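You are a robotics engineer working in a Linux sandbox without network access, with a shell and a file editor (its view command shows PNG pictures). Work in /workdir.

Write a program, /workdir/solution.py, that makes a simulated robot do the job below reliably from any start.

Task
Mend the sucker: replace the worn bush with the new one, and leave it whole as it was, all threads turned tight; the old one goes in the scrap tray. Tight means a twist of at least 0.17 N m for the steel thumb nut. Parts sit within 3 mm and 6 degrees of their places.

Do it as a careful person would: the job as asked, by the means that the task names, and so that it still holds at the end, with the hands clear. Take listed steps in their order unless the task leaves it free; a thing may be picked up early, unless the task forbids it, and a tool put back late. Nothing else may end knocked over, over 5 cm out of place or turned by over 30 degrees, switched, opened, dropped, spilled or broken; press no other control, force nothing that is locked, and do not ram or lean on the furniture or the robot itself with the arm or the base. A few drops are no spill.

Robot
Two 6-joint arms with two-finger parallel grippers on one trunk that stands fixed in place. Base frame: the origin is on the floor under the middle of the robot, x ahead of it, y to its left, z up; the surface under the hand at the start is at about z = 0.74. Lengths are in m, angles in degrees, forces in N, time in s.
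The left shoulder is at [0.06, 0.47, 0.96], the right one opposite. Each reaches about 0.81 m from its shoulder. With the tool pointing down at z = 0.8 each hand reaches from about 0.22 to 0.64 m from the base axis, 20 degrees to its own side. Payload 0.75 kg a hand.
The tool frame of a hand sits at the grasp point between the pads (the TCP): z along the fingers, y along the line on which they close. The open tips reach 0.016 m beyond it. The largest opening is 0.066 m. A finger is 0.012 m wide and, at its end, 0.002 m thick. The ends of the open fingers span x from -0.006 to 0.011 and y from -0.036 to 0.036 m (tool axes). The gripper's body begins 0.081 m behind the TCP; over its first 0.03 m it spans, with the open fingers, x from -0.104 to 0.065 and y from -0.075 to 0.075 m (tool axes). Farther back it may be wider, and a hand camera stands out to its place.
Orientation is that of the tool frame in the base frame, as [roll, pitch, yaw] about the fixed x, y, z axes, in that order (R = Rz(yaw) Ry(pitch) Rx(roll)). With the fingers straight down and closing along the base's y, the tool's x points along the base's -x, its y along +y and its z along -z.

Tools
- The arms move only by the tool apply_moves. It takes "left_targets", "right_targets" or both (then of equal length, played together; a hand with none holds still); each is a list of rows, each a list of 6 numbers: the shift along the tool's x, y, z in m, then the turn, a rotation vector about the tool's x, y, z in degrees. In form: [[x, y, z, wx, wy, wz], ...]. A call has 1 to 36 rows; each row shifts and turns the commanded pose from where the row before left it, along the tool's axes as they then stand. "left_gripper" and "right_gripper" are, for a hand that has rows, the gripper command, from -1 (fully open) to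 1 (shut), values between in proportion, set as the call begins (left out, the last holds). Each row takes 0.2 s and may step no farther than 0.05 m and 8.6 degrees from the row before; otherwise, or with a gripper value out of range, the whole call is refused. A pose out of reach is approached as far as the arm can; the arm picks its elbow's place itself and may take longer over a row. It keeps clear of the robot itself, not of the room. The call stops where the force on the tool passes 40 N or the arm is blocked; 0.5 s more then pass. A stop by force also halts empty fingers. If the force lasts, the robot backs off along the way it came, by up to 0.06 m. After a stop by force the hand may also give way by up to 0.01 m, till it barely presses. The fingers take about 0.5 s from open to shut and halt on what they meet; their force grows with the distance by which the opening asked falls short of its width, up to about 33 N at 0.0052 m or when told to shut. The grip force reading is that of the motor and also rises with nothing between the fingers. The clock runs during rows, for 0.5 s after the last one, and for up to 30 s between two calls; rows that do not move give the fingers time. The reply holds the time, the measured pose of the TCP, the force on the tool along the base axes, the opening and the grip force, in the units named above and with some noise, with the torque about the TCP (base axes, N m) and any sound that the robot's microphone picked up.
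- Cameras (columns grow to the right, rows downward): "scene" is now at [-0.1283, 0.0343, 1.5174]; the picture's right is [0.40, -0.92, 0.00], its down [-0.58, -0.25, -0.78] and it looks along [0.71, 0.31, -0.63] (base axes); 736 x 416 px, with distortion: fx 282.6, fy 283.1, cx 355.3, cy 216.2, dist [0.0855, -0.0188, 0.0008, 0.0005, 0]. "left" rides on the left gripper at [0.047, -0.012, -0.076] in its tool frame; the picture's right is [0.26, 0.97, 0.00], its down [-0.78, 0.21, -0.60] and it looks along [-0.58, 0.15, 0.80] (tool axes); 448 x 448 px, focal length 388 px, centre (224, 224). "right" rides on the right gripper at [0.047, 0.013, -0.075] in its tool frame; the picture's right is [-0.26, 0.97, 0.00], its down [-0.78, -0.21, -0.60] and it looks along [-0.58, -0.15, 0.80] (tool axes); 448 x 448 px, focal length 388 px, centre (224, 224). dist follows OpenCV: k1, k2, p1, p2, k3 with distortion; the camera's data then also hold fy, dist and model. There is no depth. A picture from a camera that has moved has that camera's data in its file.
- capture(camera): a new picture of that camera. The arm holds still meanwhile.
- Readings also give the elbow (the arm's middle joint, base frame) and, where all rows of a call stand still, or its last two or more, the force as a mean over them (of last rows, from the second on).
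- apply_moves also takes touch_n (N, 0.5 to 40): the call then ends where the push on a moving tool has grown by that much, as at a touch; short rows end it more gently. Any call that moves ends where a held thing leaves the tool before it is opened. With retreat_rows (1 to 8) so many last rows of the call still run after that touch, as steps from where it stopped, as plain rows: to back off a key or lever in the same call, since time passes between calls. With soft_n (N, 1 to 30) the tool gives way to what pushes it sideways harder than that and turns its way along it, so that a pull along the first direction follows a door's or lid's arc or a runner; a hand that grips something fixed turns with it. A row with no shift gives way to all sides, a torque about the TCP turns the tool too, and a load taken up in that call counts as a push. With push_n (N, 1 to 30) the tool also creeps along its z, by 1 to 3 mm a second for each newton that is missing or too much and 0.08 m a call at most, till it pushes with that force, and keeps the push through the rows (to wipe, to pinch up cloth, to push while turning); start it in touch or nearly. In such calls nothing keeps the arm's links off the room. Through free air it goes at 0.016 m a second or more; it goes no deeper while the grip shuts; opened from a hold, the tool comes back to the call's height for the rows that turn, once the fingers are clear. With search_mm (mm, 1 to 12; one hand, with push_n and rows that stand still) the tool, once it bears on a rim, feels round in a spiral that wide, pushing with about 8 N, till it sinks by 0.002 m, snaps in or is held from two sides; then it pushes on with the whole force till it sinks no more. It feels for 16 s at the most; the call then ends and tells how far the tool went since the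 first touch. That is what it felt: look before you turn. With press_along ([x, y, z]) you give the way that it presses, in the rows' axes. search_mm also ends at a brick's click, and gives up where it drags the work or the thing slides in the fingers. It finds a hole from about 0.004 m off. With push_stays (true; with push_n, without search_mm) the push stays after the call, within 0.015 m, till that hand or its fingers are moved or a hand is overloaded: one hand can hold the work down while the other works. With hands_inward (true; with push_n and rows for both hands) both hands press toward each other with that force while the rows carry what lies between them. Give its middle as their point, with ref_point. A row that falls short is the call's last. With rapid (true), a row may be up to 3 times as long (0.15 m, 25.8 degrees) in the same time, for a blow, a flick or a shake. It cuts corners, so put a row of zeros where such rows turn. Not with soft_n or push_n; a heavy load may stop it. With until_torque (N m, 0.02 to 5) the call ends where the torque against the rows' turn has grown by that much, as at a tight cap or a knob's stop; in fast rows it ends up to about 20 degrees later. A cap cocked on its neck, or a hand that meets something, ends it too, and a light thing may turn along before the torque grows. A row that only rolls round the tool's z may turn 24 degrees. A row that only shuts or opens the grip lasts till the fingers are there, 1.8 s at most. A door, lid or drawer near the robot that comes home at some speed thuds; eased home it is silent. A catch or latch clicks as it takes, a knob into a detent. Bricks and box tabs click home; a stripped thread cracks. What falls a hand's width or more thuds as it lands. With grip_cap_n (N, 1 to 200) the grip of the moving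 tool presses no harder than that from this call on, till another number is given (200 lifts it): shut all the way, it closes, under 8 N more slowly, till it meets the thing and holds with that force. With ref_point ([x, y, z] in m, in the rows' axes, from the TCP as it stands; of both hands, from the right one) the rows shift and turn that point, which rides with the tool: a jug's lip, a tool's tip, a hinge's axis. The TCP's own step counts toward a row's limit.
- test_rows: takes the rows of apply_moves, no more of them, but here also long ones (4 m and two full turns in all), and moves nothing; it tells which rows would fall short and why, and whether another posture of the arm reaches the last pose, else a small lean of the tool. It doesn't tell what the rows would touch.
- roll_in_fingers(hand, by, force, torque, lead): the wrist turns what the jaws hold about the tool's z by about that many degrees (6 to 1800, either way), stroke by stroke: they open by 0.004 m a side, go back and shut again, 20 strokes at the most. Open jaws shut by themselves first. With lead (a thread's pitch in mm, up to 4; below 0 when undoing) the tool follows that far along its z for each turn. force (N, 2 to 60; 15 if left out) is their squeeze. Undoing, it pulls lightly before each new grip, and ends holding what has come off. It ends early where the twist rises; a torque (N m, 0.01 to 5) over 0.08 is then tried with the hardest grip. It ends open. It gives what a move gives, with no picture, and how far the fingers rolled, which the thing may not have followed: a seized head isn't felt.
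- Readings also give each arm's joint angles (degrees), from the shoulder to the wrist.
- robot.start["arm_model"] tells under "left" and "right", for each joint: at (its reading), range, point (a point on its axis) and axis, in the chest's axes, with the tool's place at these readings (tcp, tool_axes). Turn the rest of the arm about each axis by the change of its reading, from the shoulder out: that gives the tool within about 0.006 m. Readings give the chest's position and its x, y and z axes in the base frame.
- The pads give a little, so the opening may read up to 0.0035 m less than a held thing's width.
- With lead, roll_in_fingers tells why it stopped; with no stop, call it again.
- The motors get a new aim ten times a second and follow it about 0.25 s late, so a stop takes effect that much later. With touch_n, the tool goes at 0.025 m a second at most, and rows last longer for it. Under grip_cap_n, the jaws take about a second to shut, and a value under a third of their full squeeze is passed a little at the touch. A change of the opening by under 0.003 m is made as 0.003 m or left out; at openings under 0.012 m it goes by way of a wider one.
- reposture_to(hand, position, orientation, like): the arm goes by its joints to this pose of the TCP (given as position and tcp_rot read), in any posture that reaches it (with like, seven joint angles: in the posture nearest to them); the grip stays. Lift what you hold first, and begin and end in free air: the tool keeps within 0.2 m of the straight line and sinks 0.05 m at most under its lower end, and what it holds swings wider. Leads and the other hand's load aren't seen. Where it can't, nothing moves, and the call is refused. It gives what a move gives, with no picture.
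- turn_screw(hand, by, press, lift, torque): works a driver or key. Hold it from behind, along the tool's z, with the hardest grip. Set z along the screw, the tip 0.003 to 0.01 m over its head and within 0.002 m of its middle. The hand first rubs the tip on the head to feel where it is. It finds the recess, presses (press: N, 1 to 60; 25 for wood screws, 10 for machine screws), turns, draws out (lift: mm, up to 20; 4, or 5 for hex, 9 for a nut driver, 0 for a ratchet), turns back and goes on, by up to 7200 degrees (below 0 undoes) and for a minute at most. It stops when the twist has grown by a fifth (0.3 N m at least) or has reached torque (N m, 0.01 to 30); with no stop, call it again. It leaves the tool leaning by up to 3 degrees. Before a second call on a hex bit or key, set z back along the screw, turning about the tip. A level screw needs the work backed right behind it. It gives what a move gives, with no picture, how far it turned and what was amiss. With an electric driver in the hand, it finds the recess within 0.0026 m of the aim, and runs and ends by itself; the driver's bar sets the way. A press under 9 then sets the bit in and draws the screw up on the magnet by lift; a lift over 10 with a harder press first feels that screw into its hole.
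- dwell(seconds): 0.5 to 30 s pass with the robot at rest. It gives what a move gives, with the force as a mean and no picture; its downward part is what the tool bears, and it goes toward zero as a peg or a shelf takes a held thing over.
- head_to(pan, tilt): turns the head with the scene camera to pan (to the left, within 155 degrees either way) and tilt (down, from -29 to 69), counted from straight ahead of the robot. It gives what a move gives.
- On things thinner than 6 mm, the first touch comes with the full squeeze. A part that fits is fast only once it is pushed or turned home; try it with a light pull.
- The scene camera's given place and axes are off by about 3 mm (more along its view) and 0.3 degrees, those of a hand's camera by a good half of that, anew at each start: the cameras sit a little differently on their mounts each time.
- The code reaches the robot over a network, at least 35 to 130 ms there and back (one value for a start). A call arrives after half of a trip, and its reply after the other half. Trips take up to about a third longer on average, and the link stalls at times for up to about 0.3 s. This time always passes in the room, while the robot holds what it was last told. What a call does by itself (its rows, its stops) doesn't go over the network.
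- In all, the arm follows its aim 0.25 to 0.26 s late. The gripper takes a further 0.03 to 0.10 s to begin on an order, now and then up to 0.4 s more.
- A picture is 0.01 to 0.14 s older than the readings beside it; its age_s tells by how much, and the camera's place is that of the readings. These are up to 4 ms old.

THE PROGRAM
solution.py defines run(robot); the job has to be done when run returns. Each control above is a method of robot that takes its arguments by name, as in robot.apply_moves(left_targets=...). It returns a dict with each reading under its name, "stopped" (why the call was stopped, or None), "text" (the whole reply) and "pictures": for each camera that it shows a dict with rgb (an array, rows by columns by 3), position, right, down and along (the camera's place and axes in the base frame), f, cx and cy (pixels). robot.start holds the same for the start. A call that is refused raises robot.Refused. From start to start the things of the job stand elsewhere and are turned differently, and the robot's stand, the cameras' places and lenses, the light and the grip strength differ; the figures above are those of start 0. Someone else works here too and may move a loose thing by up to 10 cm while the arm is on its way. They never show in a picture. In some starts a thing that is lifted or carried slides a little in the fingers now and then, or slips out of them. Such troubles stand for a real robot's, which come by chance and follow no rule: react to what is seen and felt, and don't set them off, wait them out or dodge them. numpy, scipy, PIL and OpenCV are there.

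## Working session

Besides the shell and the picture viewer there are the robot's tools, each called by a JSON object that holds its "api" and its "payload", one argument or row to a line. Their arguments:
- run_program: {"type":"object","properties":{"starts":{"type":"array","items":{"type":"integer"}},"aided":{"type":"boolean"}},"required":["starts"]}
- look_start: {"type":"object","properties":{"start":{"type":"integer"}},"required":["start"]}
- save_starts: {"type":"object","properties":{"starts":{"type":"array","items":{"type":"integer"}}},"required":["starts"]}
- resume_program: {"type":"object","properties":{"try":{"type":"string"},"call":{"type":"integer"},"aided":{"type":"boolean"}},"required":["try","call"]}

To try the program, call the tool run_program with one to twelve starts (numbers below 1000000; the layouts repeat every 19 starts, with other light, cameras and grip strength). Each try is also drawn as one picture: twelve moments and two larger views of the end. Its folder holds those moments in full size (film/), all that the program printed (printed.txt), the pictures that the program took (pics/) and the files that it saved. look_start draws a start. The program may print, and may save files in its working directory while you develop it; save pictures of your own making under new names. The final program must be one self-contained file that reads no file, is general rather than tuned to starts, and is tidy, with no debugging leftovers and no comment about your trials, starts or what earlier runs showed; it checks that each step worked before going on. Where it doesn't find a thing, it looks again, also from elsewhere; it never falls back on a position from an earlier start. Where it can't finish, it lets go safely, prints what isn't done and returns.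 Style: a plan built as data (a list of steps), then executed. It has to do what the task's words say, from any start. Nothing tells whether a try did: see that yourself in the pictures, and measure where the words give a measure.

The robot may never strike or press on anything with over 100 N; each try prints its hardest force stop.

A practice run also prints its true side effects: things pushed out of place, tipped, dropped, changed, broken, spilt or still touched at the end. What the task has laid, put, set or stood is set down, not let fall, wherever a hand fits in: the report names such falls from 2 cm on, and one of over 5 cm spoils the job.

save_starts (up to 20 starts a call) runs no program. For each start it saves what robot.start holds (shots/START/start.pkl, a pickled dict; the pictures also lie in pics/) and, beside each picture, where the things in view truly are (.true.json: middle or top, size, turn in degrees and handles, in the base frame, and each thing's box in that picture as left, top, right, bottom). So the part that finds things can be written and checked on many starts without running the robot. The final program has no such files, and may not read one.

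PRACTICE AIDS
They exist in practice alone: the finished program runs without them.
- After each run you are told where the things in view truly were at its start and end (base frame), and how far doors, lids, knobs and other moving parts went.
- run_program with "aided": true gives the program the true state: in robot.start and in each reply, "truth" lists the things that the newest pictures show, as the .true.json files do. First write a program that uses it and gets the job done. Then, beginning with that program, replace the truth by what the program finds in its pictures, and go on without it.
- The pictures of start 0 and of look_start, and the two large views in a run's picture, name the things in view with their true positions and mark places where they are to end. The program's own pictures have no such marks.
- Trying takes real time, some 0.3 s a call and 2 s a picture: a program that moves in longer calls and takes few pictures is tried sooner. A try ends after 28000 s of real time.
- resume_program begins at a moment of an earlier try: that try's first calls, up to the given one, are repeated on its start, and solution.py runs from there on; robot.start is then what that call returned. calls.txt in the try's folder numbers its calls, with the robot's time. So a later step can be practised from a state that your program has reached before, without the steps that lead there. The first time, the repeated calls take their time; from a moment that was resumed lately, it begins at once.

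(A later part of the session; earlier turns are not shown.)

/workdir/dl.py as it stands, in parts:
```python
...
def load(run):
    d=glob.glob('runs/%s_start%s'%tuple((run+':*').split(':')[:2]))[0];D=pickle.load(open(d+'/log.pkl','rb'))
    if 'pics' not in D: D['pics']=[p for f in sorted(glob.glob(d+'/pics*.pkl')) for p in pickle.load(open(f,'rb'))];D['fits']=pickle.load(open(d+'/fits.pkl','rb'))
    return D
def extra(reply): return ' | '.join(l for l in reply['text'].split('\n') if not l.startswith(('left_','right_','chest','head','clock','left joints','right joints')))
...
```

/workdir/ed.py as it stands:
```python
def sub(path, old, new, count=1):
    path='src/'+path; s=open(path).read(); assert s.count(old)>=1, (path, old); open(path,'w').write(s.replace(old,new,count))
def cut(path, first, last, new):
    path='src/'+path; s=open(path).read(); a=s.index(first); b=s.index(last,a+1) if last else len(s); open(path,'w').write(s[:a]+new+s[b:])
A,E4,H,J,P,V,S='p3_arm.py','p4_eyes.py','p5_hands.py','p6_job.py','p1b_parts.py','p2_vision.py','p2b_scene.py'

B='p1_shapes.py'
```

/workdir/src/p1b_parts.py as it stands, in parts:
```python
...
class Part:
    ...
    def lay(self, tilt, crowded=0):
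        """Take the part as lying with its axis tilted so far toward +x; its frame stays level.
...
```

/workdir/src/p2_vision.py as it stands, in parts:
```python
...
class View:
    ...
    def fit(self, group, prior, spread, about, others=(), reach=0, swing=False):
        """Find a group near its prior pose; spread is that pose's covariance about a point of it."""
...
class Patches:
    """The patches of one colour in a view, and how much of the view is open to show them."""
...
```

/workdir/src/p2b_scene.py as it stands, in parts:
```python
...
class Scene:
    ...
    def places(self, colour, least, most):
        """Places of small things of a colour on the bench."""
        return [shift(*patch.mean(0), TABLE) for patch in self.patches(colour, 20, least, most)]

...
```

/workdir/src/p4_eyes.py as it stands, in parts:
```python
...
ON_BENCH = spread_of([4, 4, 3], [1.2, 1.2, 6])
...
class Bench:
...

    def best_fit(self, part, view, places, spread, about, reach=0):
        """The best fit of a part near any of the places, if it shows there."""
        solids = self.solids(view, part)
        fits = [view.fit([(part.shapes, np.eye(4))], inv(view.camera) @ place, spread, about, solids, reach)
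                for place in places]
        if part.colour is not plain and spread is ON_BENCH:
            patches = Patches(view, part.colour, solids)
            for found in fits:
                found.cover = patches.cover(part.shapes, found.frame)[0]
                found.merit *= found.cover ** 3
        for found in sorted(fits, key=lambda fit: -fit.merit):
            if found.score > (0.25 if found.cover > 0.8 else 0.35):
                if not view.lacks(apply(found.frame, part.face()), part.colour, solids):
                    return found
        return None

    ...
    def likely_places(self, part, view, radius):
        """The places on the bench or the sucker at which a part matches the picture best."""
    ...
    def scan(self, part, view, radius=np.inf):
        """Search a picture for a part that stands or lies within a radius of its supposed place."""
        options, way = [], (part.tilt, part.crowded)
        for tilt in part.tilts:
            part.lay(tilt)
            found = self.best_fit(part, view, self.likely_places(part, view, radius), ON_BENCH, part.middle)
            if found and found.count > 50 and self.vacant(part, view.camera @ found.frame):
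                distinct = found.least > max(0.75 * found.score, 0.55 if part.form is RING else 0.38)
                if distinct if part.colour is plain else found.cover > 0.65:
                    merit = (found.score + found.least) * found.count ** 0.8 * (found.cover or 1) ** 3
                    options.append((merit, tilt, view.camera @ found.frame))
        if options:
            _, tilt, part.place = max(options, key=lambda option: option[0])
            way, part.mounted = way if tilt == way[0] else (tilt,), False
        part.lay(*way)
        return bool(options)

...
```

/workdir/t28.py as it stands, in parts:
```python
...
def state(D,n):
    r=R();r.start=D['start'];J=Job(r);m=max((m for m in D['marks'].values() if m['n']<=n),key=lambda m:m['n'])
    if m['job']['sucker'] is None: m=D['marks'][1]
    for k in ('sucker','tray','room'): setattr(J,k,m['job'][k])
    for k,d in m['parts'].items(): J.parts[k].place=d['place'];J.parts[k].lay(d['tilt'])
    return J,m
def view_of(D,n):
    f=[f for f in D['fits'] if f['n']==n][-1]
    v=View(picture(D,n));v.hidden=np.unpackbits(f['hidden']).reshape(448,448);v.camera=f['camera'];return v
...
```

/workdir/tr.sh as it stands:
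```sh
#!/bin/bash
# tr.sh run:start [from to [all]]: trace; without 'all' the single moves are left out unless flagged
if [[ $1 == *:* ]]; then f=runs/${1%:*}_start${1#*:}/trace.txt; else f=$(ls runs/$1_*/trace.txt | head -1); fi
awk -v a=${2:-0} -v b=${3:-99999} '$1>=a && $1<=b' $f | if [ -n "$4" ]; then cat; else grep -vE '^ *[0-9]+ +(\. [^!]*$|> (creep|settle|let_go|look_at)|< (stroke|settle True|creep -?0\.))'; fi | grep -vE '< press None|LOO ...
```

View /workdir/v/a.png

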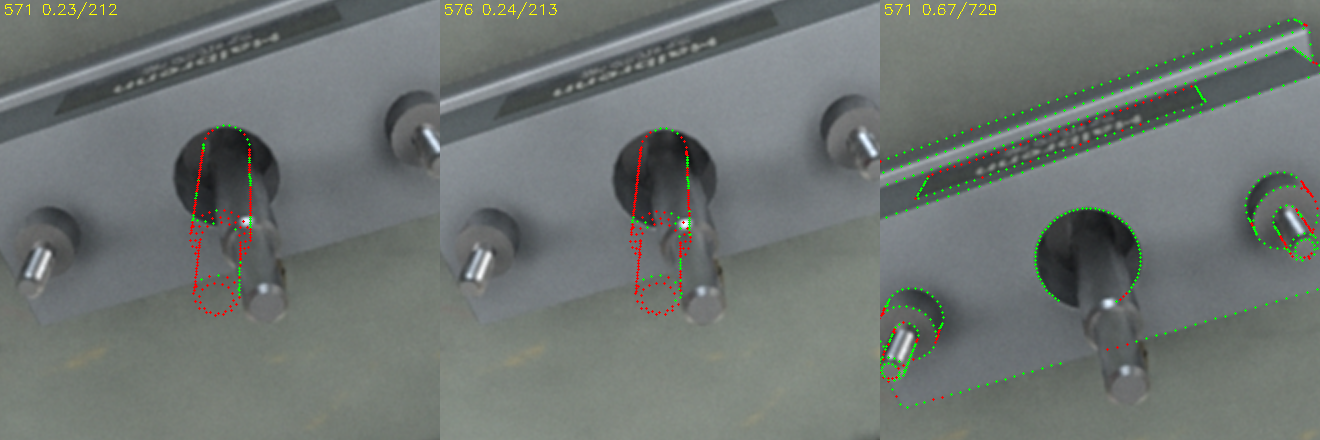

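```bash
cd /workdir && ./tr.sh 049:34 521 770 | grep -vE "< sight|< creep|< stance|free_spot" | cut -c1-150 | awk '/see_held plate/{c++; if(c>7) next} {print}' | head -70
```

```text
521 ! apply_moves HEARD thud None None None clock 691.3
521 foot [50.9 70.2 118.6] hd -15 lag [-0.2 0.8 -0.5 0.1 0.3 0.1] eff 5.7 w 48.8 g 0 F [25 -16 -1] Tz 0.03 tw -0.00 !HEARD thud 
521 < set_down RAISED Slip drop
521 < park RAISED Slip drop
521 < carry_to_pin RAISED Slip drop
521 STEP RAISED drop
521 > recover
524 > retrieve new bush
524 > search new bush
526 < scan new bush True REST -180 0.72/243 foot [92.3 116.1 -1.4] mid [92.3 116.1] tilt 0.1 | true [92 115] foot 0 tilt 180
526 ##### put_on new bush
526 > carry_to_pin new bush
526 > reach_for new bush 3
528 < scan new bush True REST -90 0.28/263 foot [91.3 112.9 -2] mid [91.2 112.6] tilt 1.1 | true [92 115] foot 0 tilt 180
530 < scan new bush True REST -90 0.30/254 foot [91.5 113.5 -2.6] mid [91.6 113.5] tilt 0.1 | true [92 115] foot 0 tilt 180
532 < locate new bush False REST -90 0.24/232 foot [91.5 113.5 -2.6] mid [91.6 113.5] tilt 0.1 | true [92 115] foot 0 tilt 180
535 < locate new bush False REST -90 0.25/250 foot [91.5 113.5 -2.6] mid [91.6 113.5] tilt 0.1 | true [92 115] foot 0 tilt 180
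535 > search new bush 
535 < scan new bush True REST -132 0.27/263 foot [91.9 108.5 0] mid [91.9 108.4] tilt 0.2 | true [92 115] foot 0 tilt 180
537 < scan new bush True REST -90 0.27/269 foot [85.8 115.5 -2.6] mid [86.1 115.6] tilt 1.1 | true [92 115] foot 0 tilt 180
539 < scan new bush True REST -180 0.72/251 foot [91.9 115 0.9] mid [91.9 115.1] tilt 0.4 | true [92 115] foot 0 tilt 180
542 < scan new bush True REST -132 0.28/270 foot [92.6 106.8 1.1] mid [92.7 106.7] tilt 0.3 | true [92 115] foot 0 tilt 180
544 < scan new bush True 0.46/257 foot [91.8 115.5 -3.1] mid [91.7 115.4] tilt 0.3 | true [92 115] foot 0 tilt 180
546 < scan new bush True REST -90 0.29/268 foot [85.7 113 -0.6] mid [85.6 113] tilt 0.3 | true [92 115] foot 0 tilt 180
546 < reach_for RAISED Trouble the fingers could not be put round the new bush
546 < carry_to_pin RAISED Trouble the fingers could not be put round the new bush
546 STEP RAISED the fingers could not be put round the new bush
546 > recover
549 ##### put_on new bush
549 > carry_to_pin new bush
549 > reach_for new bush 3
551 < scan new bush True 0.29/254 foot [91.9 115.1 1.3] mid [91.7 114.9] tilt 1.3 | true [92 115] foot 0 tilt 180
553 < scan new bush True REST -67 0.27/264 foot [94.3 113.9 -2.5] mid [94.3 113.9] tilt 0.0 | true [92 115] foot 0 tilt 180
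555 < scan new bush True REST 90 0.28/269 foot [97.7 112.2 -0.8] mid [97.8 112.2] tilt 0.2 | true [92 115] foot 0 tilt 180
558 < scan new bush True 0.46/255 foot [92 115.1 -2.7] mid [91.9 115] tilt 0.3 | true [92 115] foot 0 tilt 180
560 < scan new bush True 0.44/255 foot [91.6 115.1 -2.8] mid [91.6 115] tilt 0.5 | true [92 115] foot 0 tilt 180
562 < locate new bush True 0.43/257 foot [92.3 115.2 -2.7] mid [92.3 115.2] tilt 0.2 | true [92 115] foot 0 tilt 180
573 < see_held new bush 0.40/221 moved [-0.5 -0.1 0.4] [-0.6 -0.9 0] foot [89.1 121.3 20.9] tilt 2.2 | true [89 121] foot 22 tilt 178
573 > park
573 > set_down @[-139.2 -151.9 0]
576 < see_held new bush 0.33/221 MISSED moved [0 0 0] [0 0 0] foot [-142.4 -153.6 8.2] tilt 0.6 | true [-141 -154] foot 11 tilt 179
584 < locate new bush True 0.45/252 foot [-141.6 -153.9 -3.9] mid [-141.6 -153.9] tilt 0.2 | true [-141 -155] foot 0 tilt 180
584 > reach_for new bush 3
587 < locate new bush True 0.43/238 foot [-141.1 -154.8 -3.9] mid [-141 -154.8] tilt 0.2 | true [-141 -155] foot 0 tilt 180
589 < locate new bush True 0.41/233 foot [-140.9 -154.6 -4.5] mid [-141 -154.6] tilt 0.3 | true [-141 -155] foot 0 tilt 180
597 < see_held new bush 0.34/200 MISSED moved [0 0 -0] [0 0 0] foot [-140.5 -151.8 10.1] tilt 0.2 | true [-140 -152] foot 15 tilt 179
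598 > thread_on new bush 6
599 < see_held new bush 0.35/199 moved [0.2 0.2 -0.4] [-1.3 0.1 0] foot [-2.1 -1.1 118.7] tilt 1.5 | true [-2 -1] foot 122 tilt 179
599 < locate piston True 0.74/139 foot [-0.1 0 15.5] mid [0.2 -0.7] tilt 0.9 | true [0 -1] foot 17 tilt 1
601 < see_held new bush 0.37/200 moved [0 -0.1 0] [0.5 0.5 0] foot [-0.6 -0.9 113.6] tilt 1.2 | true [0 -1] foot 118 tilt 180
601 < locate piston True 0.71/136 foot [0 -0.1 15.4] mid [0.2 -0.6] tilt 0.8 | true [0 -1] foot 17 tilt 1
605 < see_held new bush 0.38/200 moved [0 0 0] [-0.3 0.2 0] foot [-1.6 -4.7 99] tilt 1.6 | true [-1 -4] foot 103 tilt 179
605 < locate piston True 0.45/68 foot [0 -0.2 14.4] mid [0.3 -0.4] tilt 0.5 | true [0 -1] foot 17 tilt 1
605 > push_home new bush
630 < see_held new bush 0.35/127 MISSED moved [0 0 0] [0 0 0] foot [-0.5 0.7 36.4] tilt 0.0 | true [0 0] foot 42 tilt 180
634 < locate new bush True 0.60/194 foot [-0.7 0.5 38.1] mid [-0.5 0.4] tilt 0.7 | true [0 0] foot 42 tilt 180
634 == 12 @call 634 clock 907.0
634 ##### put_on plate
634 > carry_to_pin plate
634 > reach_for plate 0
636 < scan plate True 0.79/180 foot [-183.4 -78.9 0.9] mid [-183.4 -78.9] tilt 0.2 | true [-183 -78] foot 0 tilt 0
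638 < locate plate True 0.74/180 foot [-183.5 -78.9 0.5] mid [-183.5 -78.9] tilt 0.2 | true [-183 -78] foot 0 tilt 0
645 < see_held plate 0.74/165 moved [0.1 0 0.1] [-0.3 -0.2 -0] foot [-181.3 -75.1 17.6] tilt 1.0 | true [-181 -75] foot 16 tilt 1
646 > thread_on plate 6
647 < see_held plate 0.81/165 moved [0.2 0 -0.2] [0 0 -0] foot [-2.1 -0.5 117.4] tilt 0.6 | true [-2 0] foot 116 tilt 0
658 < see_held plate 0.79/155 moved [-0.1 0 0] [0 0 0] foot [-1.7 -0.4 82.4] tilt 0.3 | true [-1 0] foot 81 tilt 1
673 < see_held plate 0.78/154 moved [0.1 0 0.1] [0 0.6 -0] foot [0.5 -0.1 72.5] tilt 0.5 | true [1 0] foot 71 tilt 1
673 > push_home plate
681 < see_held plate 0.78/155 moved [0 0 0] [0 0.4 0] foot [0.2 -0.1 72.6] tilt 0.6 | true [1 0] foot 71 tilt 1
690 < see_held plate 0.78/153 moved [-0.1 0 0.1] [0.1 0.4 0] foot [0 -0.1 73] tilt 1.1 | true [1 0] foot 70 tilt 2
```

```bash
cd /workdir && cat > t31.py <<'E'
from t28 import *
run,name=sys.argv[1:3];D=load(run);ims=[]
for n in map(int,sys.argv[3:]):
    J,_=state(D,n);p=J.parts[name];v=view_of(D,n);p.place=J.sucker;row=[]
    for tilt in p.tilts:
        p.lay(tilt);pl=J.likely_places(p,v,np.inf);f=J.best_fit(p,v,pl,ON_BENCH,p.middle)
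        row.append(f'{tilt}:{len(pl)} '+(f'{f.score:.2f}/{f.least:.2f}/{f.cover:.2f}' if f else '-'))
    ok=J.scan(p,v);print(n,*row,'=>',ok,p.tilt,sep=' | ')
    im=v.rgb[...,::-1].copy();cv2.drawContours(im,cv2.findContours(Patches(v,p.colour,[]).mask.astype(np.uint8),cv2.RETR_LIST,cv2.CHAIN_APPROX_NONE)[0],-1,(255,0,255));ims.append(im[:300,60:380])
cv2.imwrite('v/a.png',np.hstack(ims))
E
python3 t31.py 049:34 "new bush" 528 544 551 560
```

```text
528 | 0:1 - | 67:4 - | -67:4 - | 90:4 0.28/0.19/0.84 | -90:4 0.25/0.18/0.90 | 132:4 0.27/0.21/0.81 | -132:4 - | -180:1 - | => | True | -90
544 | 0:2 0.46/0.42/0.78 | 67:4 - | -67:4 0.27/0.20/0.86 | 90:4 - | -90:4 0.25/0.19/0.84 | 132:4 0.26/0.23/0.80 | -132:4 - | -180:2 - | => | True | 0
551 | 0:2 0.27/0.24/0.86 | 67:4 - | -67:4 - | 90:4 - | -90:4 0.25/0.17/0.91 | 132:4 0.27/0.17/0.83 | -132:4 - | -180:2 0.29/0.15/0.90 | => | True | 0
560 | 0:2 0.44/0.42/0.79 | 67:4 - | -67:4 - | 90:4 0.26/0.17/0.84 | -90:4 - | 132:4 - | -132:4 - | -180:2 0.29/0.17/0.81 | => | True | 0
```

View /workdir/v/a.png

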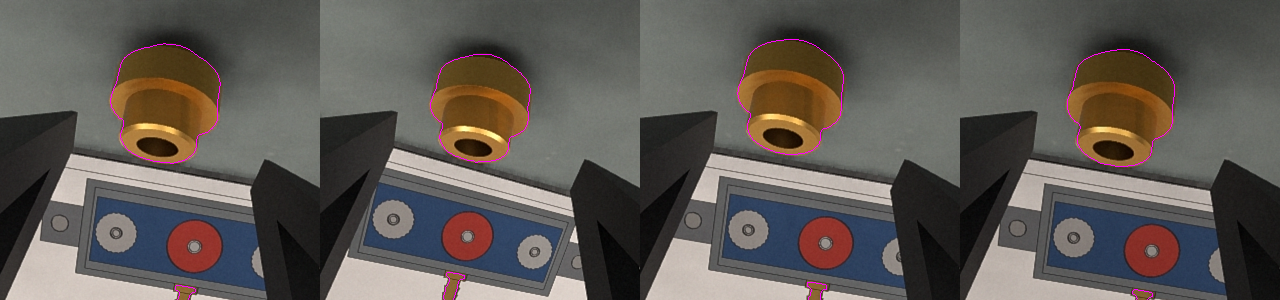

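```bash
cd /workdir && python3 - <<'E'
from ed import *
sub(E4,'''    def best_fit(self, part, view, places, spread, about, reach=0):''','''    def best_fit(self, part, view, places, spread, about, reach=0, swing=False):''')
sub(E4,'''spread, about, solids, reach)
                for place''','''spread, about, solids, reach, swing)
                for place''')
sub(E4,'''            found = self.best_fit(part, view, self.likely_places(part, view, radius), ON_BENCH, part.middle)
''','''            places = self.likely_places(part, view, radius)
            fits = [self.best_fit(part, view, places, ON_BENCH, part.middle),
                    self.best_fit(part, view, places[:2], ON_BENCH, part.middle, 12, True)]
            found = max(filter(None, fits), key=lambda fit: fit.merit, default=None)
''')
E
sed -i 's/f=J.best_fit(p,v,pl,ON_BENCH,p.middle)/f=J.best_fit(p,v,pl[:2],ON_BENCH,p.middle,12,True)/' t31.py; time python3 t31.py 049:34 "new bush" 528 544 551 560;  ./tr.sh 049:34 526 562 | grep sight; ./tr.sh 049:35 500 560 | grep -vE "< sight|< creep|< stance|free_spot" | cut -c1-150 | head -30
```

```text
528 | 0:1 0.46/0.43/0.79 | 67:4 0.26/0.22/0.85 | -67:4 0.26/0.13/0.91 | 90:4 0.29/0.18/0.84 | -90:4 - | 132:4 0.28/0.24/0.80 | -132:4 0.31/0.27/0.92 | -180:1 0.71/0.66/0.94 | => | True | -180
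544 | 0:2 0.46/0.42/0.78 | 67:4 0.29/0.21/0.89 | -67:4 0.26/0.23/0.86 | 90:4 - | -90:4 - | 132:4 - | -132:4 - | -180:2 0.72/0.68/0.94 | => | True | -180
551 | 0:2 0.46/0.40/0.79 | 67:4 - | -67:4 0.28/0.13/0.89 | 90:4 0.29/0.19/0.84 | -90:4 0.26/0.19/0.90 | 132:4 0.28/0.27/0.81 | -132:4 0.30/0.26/0.90 | -180:2 0.71/0.66/0.94 | => | True | -180
560 | 0:2 0.45/0.42/0.79 | 67:4 - | -67:4 0.26/0.19/0.91 | 90:4 0.31/0.19/0.84 | -90:4 0.25/0.19/0.90 | 132:4 0.25/0.23/0.80 | -132:4 0.33/0.31/0.92 | -180:2 0.71/0.66/0.94 | => | True | -180
526 < sight 0.70/549 corr [-0.3 0.2 0.7] [-0.1 0.1 0.1]
502 > draw_off plate
511 < see_held plate 0.78/162 moved [0.1 0.1 -0.6] [-1 -1.1 0.1] foot [0.8 6.3 81.4] tilt 2.7 | true [0 7] foot 79 tilt 3
511 > park
511 > set_down @[-230.7 -134 0]
513 !! DROP plate
514 > recover
516 > retrieve plate
518 < locate plate False 0.24/234 foot [0 0 75.6] mid [0 0] tilt 0.0 | true [-1 -6] foot 59 tilt 32
520 < locate plate False 0.20/238 foot [0 0 75.6] mid [0 0] tilt 0.0 | true [-1 -6] foot 59 tilt 32
520 > search plate
522 < scan plate False 0.17/226 foot [-9 -12.1 0] mid [-9 -12.1] tilt 0.0 | true [-1 -6] foot 59 tilt 32
525 < scan plate True 0.28/141 foot [41.6 55.2 -0] mid [41.6 55.2] tilt 0.2 | true [-1 -6] foot 59 tilt 32
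525 ##### take_off plate
525 == 9 @call 525 clock 754.6
525 ##### scrap worn bush
525 > reach_for worn bush 0
527 < locate worn bush False 0.26/181 foot [0 0 38] mid [0 0] tilt 0.0 | true [0 -1] foot 38 tilt 1
527 > search worn bush
529 < locate worn bush False 0.30/207 foot [0 0 38] mid [0 0] tilt 0.0 | true [0 -1] foot 38 tilt 1
529 < scan worn bush False foot [0 0 38] mid [0 0] tilt 0.0 | true [0 -1] foot 38 tilt 1
531 < locate worn bush False 0.26/200 foot [0 0 38] mid [0 0] tilt 0.0 | true [0 -1] foot 38 tilt 1
531 < scan worn bush False foot [0 0 38] mid [0 0] tilt 0.0 | true [0 -1] foot 38 tilt 1
535 < locate worn bush False 0.25/225 foot [0 0 38] mid [0 0] tilt 0.0 | true [0 -1] foot 38 tilt 1
535 < scan worn bush False foot [0 0 38] mid [0 0] tilt 0.0 | true [0 -1] foot 38 tilt 1
537 < locate worn bush False 0.30/204 foot [0 0 38] mid [0 0] tilt 0.0 | true [0 -1] foot 38 tilt 1
537 < scan worn bush False 0.00/0 foot [0 0 38] mid [0 0] tilt 0.0 | true [0 -1] foot 38 tilt 1
539 < locate worn bush False 0.21/219 foot [0 0 38] mid [0 0] tilt 0.0 | true [0 -1] foot 38 tilt 1
539 < scan worn bush False foot [0 0 38] mid [0 0] tilt 0.0 | true [0 -1] foot 38 tilt 1
542 < locate worn bush False 0.00/0 foot [0 0 38] mid [0 0] tilt 0.0 | true [0 -1] foot 38 tilt 1
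542 < scan worn bush False foot [0 0 38] mid [0 0] tilt 0.0 | true [0 -1] foot 38 tilt 1
real	1m0.829s
user	1m0.838s
sys	0m0.220s
```

```bash
cd /workdir && ./tr.sh 049:36 912 976 | grep -vE "< sight|< stance|free_spot" | cut -c1-150 | head -48; python3 -c "
from dl import *
D=load('049:36')
for n,name,kw,r in D['log']:
    if 955<=n<=969: print(n,name[:4],len(kw.get('left_targets',[])),r.get('left_joint angles'),r.get('left_position'),r.get('left_ft_force'),extra(r)[37:130])
"
```

```text
912 ! apply_moves HEARD thud None None None clock 1302.3
912 foot [-45.8 -1.6 117.8] hd -90 lag [0 -1 0.2 0 -0.2 0] eff -8.9 w 38.4 g 0 F [-8 4 2] Tz 0.03 tw 0.01 !HEARD thud 
912 < carry_to_pin RAISED Slip drop
912 STEP RAISED drop
912 > recover
915 > retrieve first nut
917 < locate first nut False 0.26/113 foot [-45 0 75.6] mid [-45 0] tilt 0.0 | true [-45 0] foot 68 tilt 0 yaw -90
919 < locate first nut False 0.14/112 foot [-45 0 75.6] mid [-45 0] tilt 0.0 | true [-45 0] foot 68 tilt 0 yaw -90
919 > search first nut
921 < scan first nut True REST -180 0.80/159 foot [-69.9 -78.6 -1.5] mid [-69.9 -78.6] tilt 0.2 | true [-45 0] foot 68 tilt 0 yaw -90
921 ##### screw_on first nut
921 > carry_to_pin first nut
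921 > reach_for first nut 0
924 < scan first nut True REST -180 0.60/137 foot [-70.3 -79.8 0.2] mid [-70.3 -79.7] tilt 0.5 | true [-45 0] foot 68 tilt 0 yaw -90
926 < locate first nut True REST -180 0.65/130 foot [-70.4 -79.6 -0.1] mid [-70.4 -79.6] tilt 0.3 | true [-45 0] foot 68 tilt 0 yaw -90
932 < creep 3.15
933 < see_held first nut 0.77/110 moved [1.1 0.1 0.2] [0.2 0.2 -0] foot [-69.5 -77.2 16.8] tilt 0.3 | true [-45 0] foot 68 tilt 0 yaw -90
933 > park
933 > set_down @[-116.8 -184.8 0]
936 < see_held first nut 0.63/111 moved [0 0.1 -0.2] [0.1 -0.1 -0.2] foot [-116.2 -184.1 9.7] tilt 0.4 | true [-45 0] foot 68 tilt 0 yaw -90
941 < creep 3.52
945 < scan first nut True REST -90 0.60/134 foot [-113.3 -190.5 -2.4] mid [-113.3 -190.5] tilt 0.0 | true [-45 0] foot 68 tilt 0 yaw -90
945 > reach_for first nut 0
947 < locate first nut True REST -90 0.64/111 foot [-111.1 -192 0.3] mid [-111.1 -192] tilt 0.1 | true [-45 0] foot 68 tilt 0 yaw -90
949 < locate first nut True REST -90 0.63/114 foot [-111.5 -191.6 0.7] mid [-111.5 -191.6] tilt 0.1 | true [-45 0] foot 68 tilt 0 yaw -90
955 < creep 3.13
956 < see_held first nut 0.66/82 moved [-0.5 0.1 -0.2] [0 0.6 0.1] foot [-110.5 -189.6 17.4] tilt 0.4 | true [-45 0] foot 68 tilt 0 yaw -90
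956 > park
956 > set_down @[-116.8 -184.8 0]
957 ! apply_moves HEARD thud stopped in row 8 (left hand): the held thing left the tool; the commanded pose is now the measured one None None clock 13
958 < set_down RAISED Slip the part has left the fingers
958 < park RAISED Slip the part has left the fingers
958 < carry_to_pin RAISED Slip the part has left the fingers
958 STEP RAISED the part has left the fingers
958 > recover
961 > retrieve first nut
961 > search first nut
963 < scan first nut True REST -90 0.63/135 foot [48.7 -38.6 -0.7] mid [48.6 -38.5] tilt 0.4 | true [45 0] foot 68 tilt 0 yaw -90
963 ##### screw_on first nut
963 > carry_to_pin first nut
963 > reach_for first nut 0
965 < reach_for RAISED Trouble the left hand was stopped on its way
965 < carry_to_pin RAISED Trouble the left hand was stopped on its way
965 STEP RAISED the left hand was stopped on its way
965 > recover
967 ##### screw_on first nut
967 > carry_to_pin first nut
967 > reach_for first nut 0
955 appl 3 [8.5, 24.4, 0.0, 132.2, 74.4, 41.8, -145.1] [0.3606, 0.2952, 0.7821] [7.5, -2.5, -10.6] 
956 capt 0 None None None 
957 appl 36 [9.8, 3.4, 0.0, 128.0, 50.3, 55.0, -111.3] [0.3528, 0.2916, 0.9031] [-4.4, 0.2, 0.2] rdest at 40 N | stopped in row 8 (left hand): the held thing left the tool; the commanded pos
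958 repo 0 [9.8, 3.4, 0.0, 128.0, 50.3, 55.0, -111.4] [0.3528, 0.2916, 0.9031] [-1.9, 0.4, -1.8] 
959 repo 0 [9.8, 3.4, 0.0, 128.0, 50.3, 55.0, -111.4] [0.3528, 0.2916, 0.9031] [-2.4, -1.6, -2.0] 
960 appl 3 [9.8, 3.4, 0.0, 128.0, 50.3, 55.0, -111.4] [0.3528, 0.2916, 0.9031] [-3.1, -0.8, -1.5] 
961 appl 3 [9.7, 2.3, 0.0, 127.4, 48.9, 56.8, -109.4] [0.3506, 0.2924, 0.9115] [0.1, -0.9, -7.6] 
962 appl 31 [36.9, -8.8, 0.0, 130.5, 4.3, 58.4, 2.6] [0.2664, 0.2987, 0.9086] [6.8, -5.0, 0.6] 
963 capt 0 None None None 
964 appl 32 [37.1, 50.6, 0.0, 54.7, 3.6, 73.0, -85.1] [0.5035, 0.1201, 0.8255] [-1.6, 1.7, 2.0] | stopped in row 32 (left hand): the force on the tool passed its limit at 48 N (the readings
965 repo 0 [37.0, 50.6, 0.0, 54.7, 3.8, 72.8, -85.3] [0.5041, 0.1198, 0.8256] [0.3, 0.0, -0.7] 
966 repo 0 [37.0, 50.6, 0.0, 54.5, 3.8, 73.3, -85.3] [0.5035, 0.1198, 0.8266] [0.1, -1.0, -1.7] 
967 appl 15 [37.0, 48.0, 0.0, 45.4, 3.8, 85.8, -84.6] [0.5034, 0.1194, 0.8991] [6.2, -5.4, -5.2] 
968 appl 10 [37.1, 50.4, 0.0, 55.2, 3.6, 72.8, -85.8] [0.5029, 0.1206, 0.8255] [0.9, -1.0, 2.0] | stopped in row 10 (left hand): the force on the tool passed its limit at 48 N (the readings
969 repo 0 [37.0, 50.4, 0.0, 55.2, 3.7, 72.7, -86.0] [0.5031, 0.1204, 0.8255] [-2.8, 2.3, -1.2] 
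```

```bash
cd /workdir && wc -l src/*.py && cat build.sh && cat src/p1_shapes.py src/p1b_parts.py
```

```text
    60 src/base0.py
   186 src/dev.py
    22 src/e1.py
    29 src/e10.py
    20 src/e11.py
    43 src/e2.py
    44 src/e3.py
    12 src/e4.py
    15 src/e5.py
    14 src/e6.py
    14 src/e7.py
    18 src/e8.py
    20 src/e9.py
   252 src/p1_shapes.py
   136 src/p1b_parts.py
   238 src/p2_vision.py
    66 src/p2b_scene.py
   365 src/p3_arm.py
   236 src/p4_eyes.py
   410 src/p5_hands.py
   278 src/p6_job.py
    27 src/p7_run.py
   136 src/vis0.py
    27 src/x1.py
    84 src/x_job0.py
  2752 total
#!/bin/bash
# usage: build.sh            final program
#        build.sh 'PY'       practice build with extra settings
cd /workdir
cat src/p1_shapes.py src/p1b_parts.py src/p2_vision.py src/p2b_scene.py src/p3_arm.py src/p4_eyes.py src/p5_hands.py src/p6_job.py src/p7_run.py > solution.py
if [ $# -gt 0 ]; then echo "$1" >> solution.py; cat src/dev.py >> solution.py; fi
python3 -c "import solution" && rm -rf trace.txt __pycache__
"""Mend the sucker: strip it, swap the worn bush for the new one, and build it up again.

Lengths are in mm. The arm's readings are corrected by fitting edge models of the sucker and its
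parts to the hand camera's pictures; contact is told by the hand falling behind its command.
"""
import copy
import itertools

import cv2
import numpy as np
from scipy.spatial.transform import Rotation

TABLE = 740.0
UP = np.array([0.0, 0.0, 1.0])
PADS, TIPS = np.array([2.0, 0.0, 12.0]), np.array([2.9, 0.0, 16.0])


class Trouble(Exception):
    """A step could not be done."""


class Slip(Trouble):
    """The part has left the fingers."""


# ---------------------------------------------------------------- poses

def pose(rot=np.eye(3), at=(0, 0, 0)):
    out = np.eye(4)
    out[:3, :3], out[:3, 3] = rot, at
    return out


def shift(x=0.0, y=0.0, z=0.0):
    return pose(at=(x, y, z))


def expm(vector):
    return cv2.Rodrigues(np.asarray(vector, float))[0]


def logm(rot):
    return Rotation.from_matrix(rot).as_rotvec()


def yawed(degrees, at=(0, 0, 0)):
    return pose(expm(UP * np.radians(degrees)), at)


def yaw_of(frame):
    return np.degrees(np.arctan2(frame[1, 0], frame[0, 0]))


def wrap(degrees, period=360):
    return (degrees + period / 2) % period - period / 2


def inv(frame):
    return pose(frame[:3, :3].T, -frame[:3, :3].T @ frame[:3, 3])


def apply(frame, points):
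    return points @ frame[:3, :3].T + frame[:3, 3]


def twist(step, about):
    """The motion by step (shift, rotation vector) about a point."""
    rot = expm(step[3:])
    return pose(rot, about - rot @ about + step[:3])


def nudged(frame, step):
    """The frame moved by step (shift, rotation vector in world axes) about its own origin."""
    return pose(expm(step[3:]) @ frame[:3, :3], frame[:3, 3] + step[:3])


def gap(to, start):
    """The step that takes start to `to`, as nudged uses it."""
    return np.r_[to[:3, 3] - start[:3, 3], logm(to[:3, :3] @ start[:3, :3].T)]


def leaning(lean):
    """Tool axes with the fingers down and leaning by so many degrees toward +x, camera behind."""
    return expm([0, -np.radians(lean), 0]) @ np.diag([-1.0, 1.0, -1.0])


def cross_matrix(v):
    return np.cross(np.eye(3), v)


# ---------------------------------------------------------------- shapes
# A shape tells which points are inside it, and lists its edges as rows (point, direction).
# Its pieces are the corners of convex bodies that make up its silhouette.

def circle(x, z, radius, step=1.5):
    a = np.linspace(0, 2 * np.pi, max(14, int(2 * np.pi * radius / step)), endpoint=False)
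    return np.c_[x + radius * np.cos(a), radius * np.sin(a), 0 * a + z, -np.sin(a), np.cos(a), 0 * a]


def line(a, b, step=2.5):
    a, b = np.array(a, float), np.array(b, float)
    length = np.linalg.norm(b - a)
    n = max(2, int(length / step))
    return np.c_[a + np.outer((np.arange(n) + 0.5) / n, b - a), np.tile((b - a) / length, (n, 1))]


def moved_edges(frame, edges):
    return np.c_[apply(frame, edges[:, :3]), edges[:, 3:] @ frame[:3, :3].T]


class Round:
    """A turned shape: (radius, height) from the foot up, with a bore, standing at x."""

    def __init__(self, profile, bore=0.0, x=0.0, mouth=None):
        self.r, self.z = np.array(profile, float).T
        self.bore, self.x = bore, x
        self.mouth = self.z[-1] if mouth is None else mouth

    def inside(self, points, margin=0.25):
        r, z = np.hypot(points[..., 0] - self.x, points[..., 1]), points[..., 2]
        outer = np.minimum(np.interp(z - margin, self.z, self.r), np.interp(z + margin, self.z, self.r))
        inner = self.bore + margin if self.bore else -1
        if self.mouth < self.z[-1]:
            inner = np.interp(z + margin, [self.mouth, self.z[-1]], [inner, self.r[-1] - 1])
        return (z > self.z[0] + margin) & (z < self.z[-1] - margin) & (r < outer - margin) & (r > inner)

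    def edges(self, eye):
        out = [circle(self.x, z, r) for r, z in zip(self.r, self.z)]
        if self.bore:
            out += [circle(self.x, z, self.bore, 1.0) for z in (self.z[0], self.mouth)]
        away, bearing = np.hypot(eye[0] - self.x, eye[1]), np.arctan2(eye[1], eye[0] - self.x)
        for r0, r1, z0, z1 in zip(self.r, self.r[1:], self.z, self.z[1:]):
            if z1 - z0 < 1.5:
                continue
            k = (r0 + (r1 - r0) * (eye[2] - z0) / (z1 - z0)) / away
            if abs(k) < 0.98:
                for a in (bearing + np.arccos(k), bearing - np.arccos(k)):
                    c, s = np.cos(a), np.sin(a)
                    out.append(line([self.x + r0 * c, r0 * s, z0], [self.x + r1 * c, r1 * s, z1], 1.2))
        return out

    def pieces(self):
        rims = [circle(self.x, z, r, 3)[:, :3] for r, z in zip(self.r, self.z)]
        return [np.vstack(pair) for pair in zip(rims, rims[1:])]


class Block:
    """A box about the z axis, with upright holes (x, radius)."""

    def __init__(self, half_x, half_y, foot, top, holes=()):
        self.low, self.high = np.array([-half_x, -half_y, foot]), np.array([half_x, half_y, top])
        self.holes = holes

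    def inside(self, points, margin=0.25):
        out = ((points > self.low + margin) & (points < self.high - margin)).all(-1)
        for x, radius in self.holes:
            out &= np.hypot(points[..., 0] - x, points[..., 1]) > radius + margin
        return out

    def edges(self, eye):
        (x0, y0, foot), (x1, y1, top) = self.low, self.high
        corners = [(x0, y0), (x1, y0), (x1, y1), (x0, y1)]
        out = [circle(x, top, radius, 1.0) for x, radius in self.holes]
        for p, q in zip(corners, corners[1:] + corners[:1]):
            out += [line([*p, foot], [*q, foot]), line([*p, top], [*q, top]), line([*p, foot], [*p, top])]
        return out

    def pieces(self):
        return [np.array(list(itertools.product(*zip(self.low, self.high))))]


class Laid:
    """A shape in another pose."""

    def __init__(self, shape, frame):
        self.shape, self.frame = shape, frame

    def inside(self, points):
        return self.shape.inside(apply(inv(self.frame), points))

    def edges(self, eye):
        return [moved_edges(self.frame, np.vstack(self.shape.edges(apply(inv(self.frame), eye))))]

    def pieces(self):
        return [apply(self.frame, piece) for piece in self.shape.pieces()]


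class Outline:
    """Bare edges, given by their ends; they hide nothing."""

    def __init__(self, lines, step=2.0):
        self.lines = [line(a, b, step) for a, b in lines]

    def inside(self, points):
        return np.zeros(points.shape[:-1], bool)

    def edges(self, eye):
        return self.lines

    def pieces(self):
        return []


def loop(corners):
    return Outline(zip(corners, corners[1:] + corners[:1]))


def finger_corners(width, side, back=-55.0):
    """Corners of one finger in the tool frame: four at its tip, four farther back."""
    tip = np.array([[7.6, 0, 16], [7.6, 3.6, 16], [-1.8, 0, 16], [-1.8, 3.6, 16]])
    root = np.array([[15.1, 3.5, -20], [15.1, 18.5, -20], [-14.7, 3.5, -20], [-14.7, 18.5, -20]])
    corners = np.vstack([tip, tip + (root - tip) * (16 - back) / 36])
    return (corners + [0, width / 2, 0]) * [1, side, 1]


def finger_outline(width):
    both = [finger_corners(width, side, -20.0) for side in (-1, 1)]
    return Outline([(c[i], c[j]) for c in both for i, j in ((1, 5), (2, 6), (0, 2))], 1.0)



# ---------------------------------------------------------------- colours

def ratios(rgb):
    """Red over green and green over blue, as logarithms."""
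    logs = np.log(np.asarray(rgb, np.float32) + 8)
    return logs[..., 0] - logs[..., 1], logs[..., 1] - logs[..., 2]


def red(rgb):
    warm, yellow = ratios(rgb)
    return (warm > 0.45) & (yellow < 0.6 * warm)


def blue(rgb):
    warm, yellow = ratios(rgb)
    return (warm + yellow < -0.45) & (yellow < -0.15)


def brass(rgb):
    warm, yellow = ratios(rgb)
    glinting = (np.asarray(rgb)[..., 0] > 245) & (yellow > 0.25)
    return ((yellow > 0.4) & (warm > 0.05) | glinting) & (warm < 0.8 * yellow)


def brown(rgb):
    warm, yellow = ratios(rgb)
    return (warm + yellow > 0.3) & (np.asarray(rgb)[..., 0] < 120) & ~red(rgb)


def plain(rgb):
    return ~(red(rgb) | blue(rgb) | brass(rgb))


# ---------------------------------------------------------------- the sucker and its parts
# The sucker's frame: on the bench under the piston, x along the cover plate, the label facing -y.
# A part's frame: at the middle of its foot.

STUD_X, STUD_TOP, PISTON_TOP, THREAD_LENGTH, THREAD_PITCH = 45.0, 78.6, 109.0, 6.0, 1.0
BODY = [Block(59.8, 24, 16.7, 50, [(0, 12.5)]), Block(64.2, 27.2, 0, 16.7), Block(86.5, 11.5, 0, 6.2),
        loop([(-35, -24.1, 23), (35, -24.1, 23), (35, -24.1, 43), (-35, -24.1, 43)])]
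BODY += [Round([(6.9, 50), (6.9, 60.4), (2.8, 60.5), (2.8, STUD_TOP - 0.9), (1.9, STUD_TOP)], x=x)
         for x in (-STUD_X, STUD_X)]
PISTON = Round([(6, 14), (6, 68.6), (5, 69.6), (4, 69.7), (4, 92), (3, 93)])
CUP = Round([(9.3, 0), (9.3, 10), (16, 15), (16, 16.6)], 4.0, mouth=12.2)
RING = Round([(9.05, 0), (9.05, 13.2)], 4.3)
NUT = Round([(9.7, 0), (11.8, 1), (11.8, 12.1)], 3.1)
PLATE = Block(58, 19, 0, 7.6, [(0, 10.5), (-STUD_X, 3.5), (STUD_X, 3.5)])
BUSH = Round([(12, 0), (12, 12), (17, 12.1), (17, 22.1), (9.9, 22.2), (9.9, 30)], 6.5)

# The tilts of its axis at which a shape can lie on the bench.
TILTS = {CUP: (66, -66, -180), RING: (-90,), NUT: (90, -90, -180), BUSH: (67, -67, 90, -90, 132, -132, -180)}

# What the hand has to keep clear of: (x, y, half length, half width, rounding, top).
BODY_BULK = [(0, 0, 64, 27, 0, 17), (0, 0, 87, 12, 0, 11), (0, 0, 60, 24, 0, 50), (0, 0, 2, 36, 4, 42)]
BODY_BULK += [(x, 0, 0, 0, radius, top) for x in (-STUD_X, STUD_X) for radius, top in ((7, 61), (3, 79))]
BULKS = {PISTON: [(0, 0, 0, 0, 6, 70), (0, 0, 0, 0, 4, 93)], PLATE: [(0, 0, 58, 19, 0, 8)]}
TRAY_BULK = [(0, 0, 0, 0, 75, 26)]
DECOY_BULK = [(0, 0, 0, 0, 10, 90)]
TRAY_FLOOR = TABLE + 4

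# The fingers open so much wider than a part. A crowded bush is taken by its neck, a crowded plate near an end.
GAPE, NECK_LEVEL, NECK_OPENING, PLATE_END = 15.0, 27.0, 31.0, 42.0
SQUASHED_CUP = 12.0


class Part:
    """A part and how it is handled.

    level is the height at which the pads take it, seat its place on the sucker and pin the height
    of what it slides over there. swing is how far the hand may be turned from the sucker's x axis.
    A firm part is known to sit still on the sucker, and serves as a landmark. A lost one has been
    dropped, and of a doubtful one it has yet to be seen from near by which way up it is.
    """

    def __init__(self, name, form, colour, width, level, seat, pin, swing, force, wiggle):
        self.name, self.form, self.colour, self.width, self.level = name, form, colour, width, level
        self.seat, self.pin, self.swing, self.force, self.wiggle = seat, pin, swing, force, wiggle
        self.tilts = (0, *TILTS.get(form, ()))
        self.place, self.last_known, self.decoys = None, None, []
        self.mounted = self.firm = self.lost = self.doubtful = False
        self.lay(0)

    def lay(self, tilt, crowded=0):
        """Take the part as lying with its axis tilted so far toward +x; its frame stays level.

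        A crowded part is gripped in any way that will get it out; the sign tells the plate's end.
        """
        form = self.form
        outline = np.vstack(form.edges(np.array([50.0, 0, 1000])))[:, :3]
        self.tilt, self.rest, self.crowded = tilt, np.eye(4), crowded
        self.grip, self.opening, self.waist = UP * self.level, self.width + GAPE, self.width
        if tilt:
            turn = pose(expm([0, np.radians(tilt), 0])) @ shift(z=-self.level)
            self.rest = shift(z=-apply(turn, outline)[:, 2].min()) @ turn
            self.grip = UP * max(8, self.level if tilt == -180 else apply(self.rest, self.grip)[2])
        elif crowded and form is BUSH:
            self.grip, self.opening = UP * NECK_LEVEL, NECK_OPENING
        if form is PLATE:
            self.grip[0] = PLATE_END * crowded
        elif form is CUP:
            self.waist = SQUASHED_CUP
        elif crowded:
            self.waist = min(2 * form.r.min(), form.z[-1])
        outline = apply(self.rest, outline)
        self.shapes = [Laid(form, self.rest)]
        self.round = form is not PLATE and (tilt % 180 == 0 or bool(crowded))
        self.height, self.radius = outline[:, 2].max(), np.hypot(*outline[:, :2].T).max()
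        self.middle = UP * self.height / 2
        self.bulk = BULKS.get(form, [(0, 0, 0, 0, self.radius, self.height)])

    def standing(self):
        """A copy of the part as it is when upright."""
        other = copy.copy(self)
        other.lay(0)
        return other

    def hold(self, lean):
        """The part's pose in the tool frame when it is taken with the fingers leaning so."""
        rot = leaning(lean)
        return inv(pose(rot, self.grip - rot @ PADS))

    def face(self):
        """Points just under the part's upper side."""
        form = self.form
        if form is PLATE:
            return np.array([(x, y, self.height) for x in range(-50, 51, 10) for y in (-14, 14)], float)
        rings = [circle(0, z, (np.interp(z, form.z, form.r) + form.bore) / 2)[:, :3]
                 for z in np.linspace(form.z[0] + 2, form.z[-1] - 2, 3)]
        points = apply(self.rest, np.vstack(rings))
        return points[points[:, 2] >= np.percentile(points[:, 2], 75)]


def make_parts():
    parts = [Part("piston", PISTON, plain, 8, 88, shift(z=16), 50, 90, 12, 8),
             Part("cup", CUP, red, 32, 12, shift(z=99), PISTON_TOP, 90, 32, 0),
             Part("ring", RING, plain, 18, 8, shift(z=85.6), PISTON_TOP, 90, 10, 8),
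             Part("first nut", NUT, plain, 23.6, 7.5, shift(-STUD_X, 0, 68.1), STUD_TOP, 35, 2.5, 0),
             Part("second nut", NUT, plain, 23.6, 7.5, shift(STUD_X, 0, 68.1), STUD_TOP, 35, 2.5, 0),
             Part("plate", PLATE, blue, 38, 5.5, shift(z=60.5), STUD_TOP, 0, 12, 1.5),
             Part("worn bush", BUSH, brown, 34, 19.5, shift(z=38), PISTON_TOP, 50, 30, 8),
             Part("new bush", BUSH, brass, 34, 19.5, shift(z=38), PISTON_TOP, 50, 26, 8)]
    return {part.name: part for part in parts}


def hand_points(opening, camera):
    """Points on the fingers and on the underside of the gripper and its camera, in the tool frame."""
    corners = [finger_corners(opening, side, -48.0) for side in (-1, 1)]
    ends = np.vstack([np.stack([c[:4], c[4:]], 1) for c in corners])
    ends = np.vstack([ends, (ends[[0, 1, 4, 5]] + ends[[2, 3, 6, 7]]) / 2])
    limit = np.array([25, opening / 2 + 22, 50])
    points = [np.clip(np.linspace(tip, root, 15), -limit, limit) for tip, root in ends]
    for x, y, half_x, half_y, z in ((0, 0, 18, 75, -72), (*1.08 * camera[:2], 12, 12, -72), (-61, 0, 42, 21, -90)):
        points.append([(x + dx, y + dy, z) for dx in range(-half_x, half_x + 1, 6) for dy in range(-half_y, half_y + 1, 6)])
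    return np.vstack(points)


def distance_to(points, obstacles):
    """How far each point is outside the nearest of the obstacles, given as (bulk, place)."""
    out = np.full(len(points), np.inf)
    for bulk, place in obstacles:
        local = apply(inv(place), points)
        for x, y, half_x, half_y, rounding, top in bulk:
            beyond = np.abs(local[:, :2] - [x, y]) - [half_x, half_y]
            aside = np.hypot(*np.maximum(beyond, 0).T) + np.minimum(beyond.max(1), 0) - rounding
            beyond = np.c_[aside, local[:, 2] - top]
            out = np.minimum(out, np.hypot(*np.maximum(beyond, 0).T) + np.minimum(beyond.max(1), 0))
    return out
```

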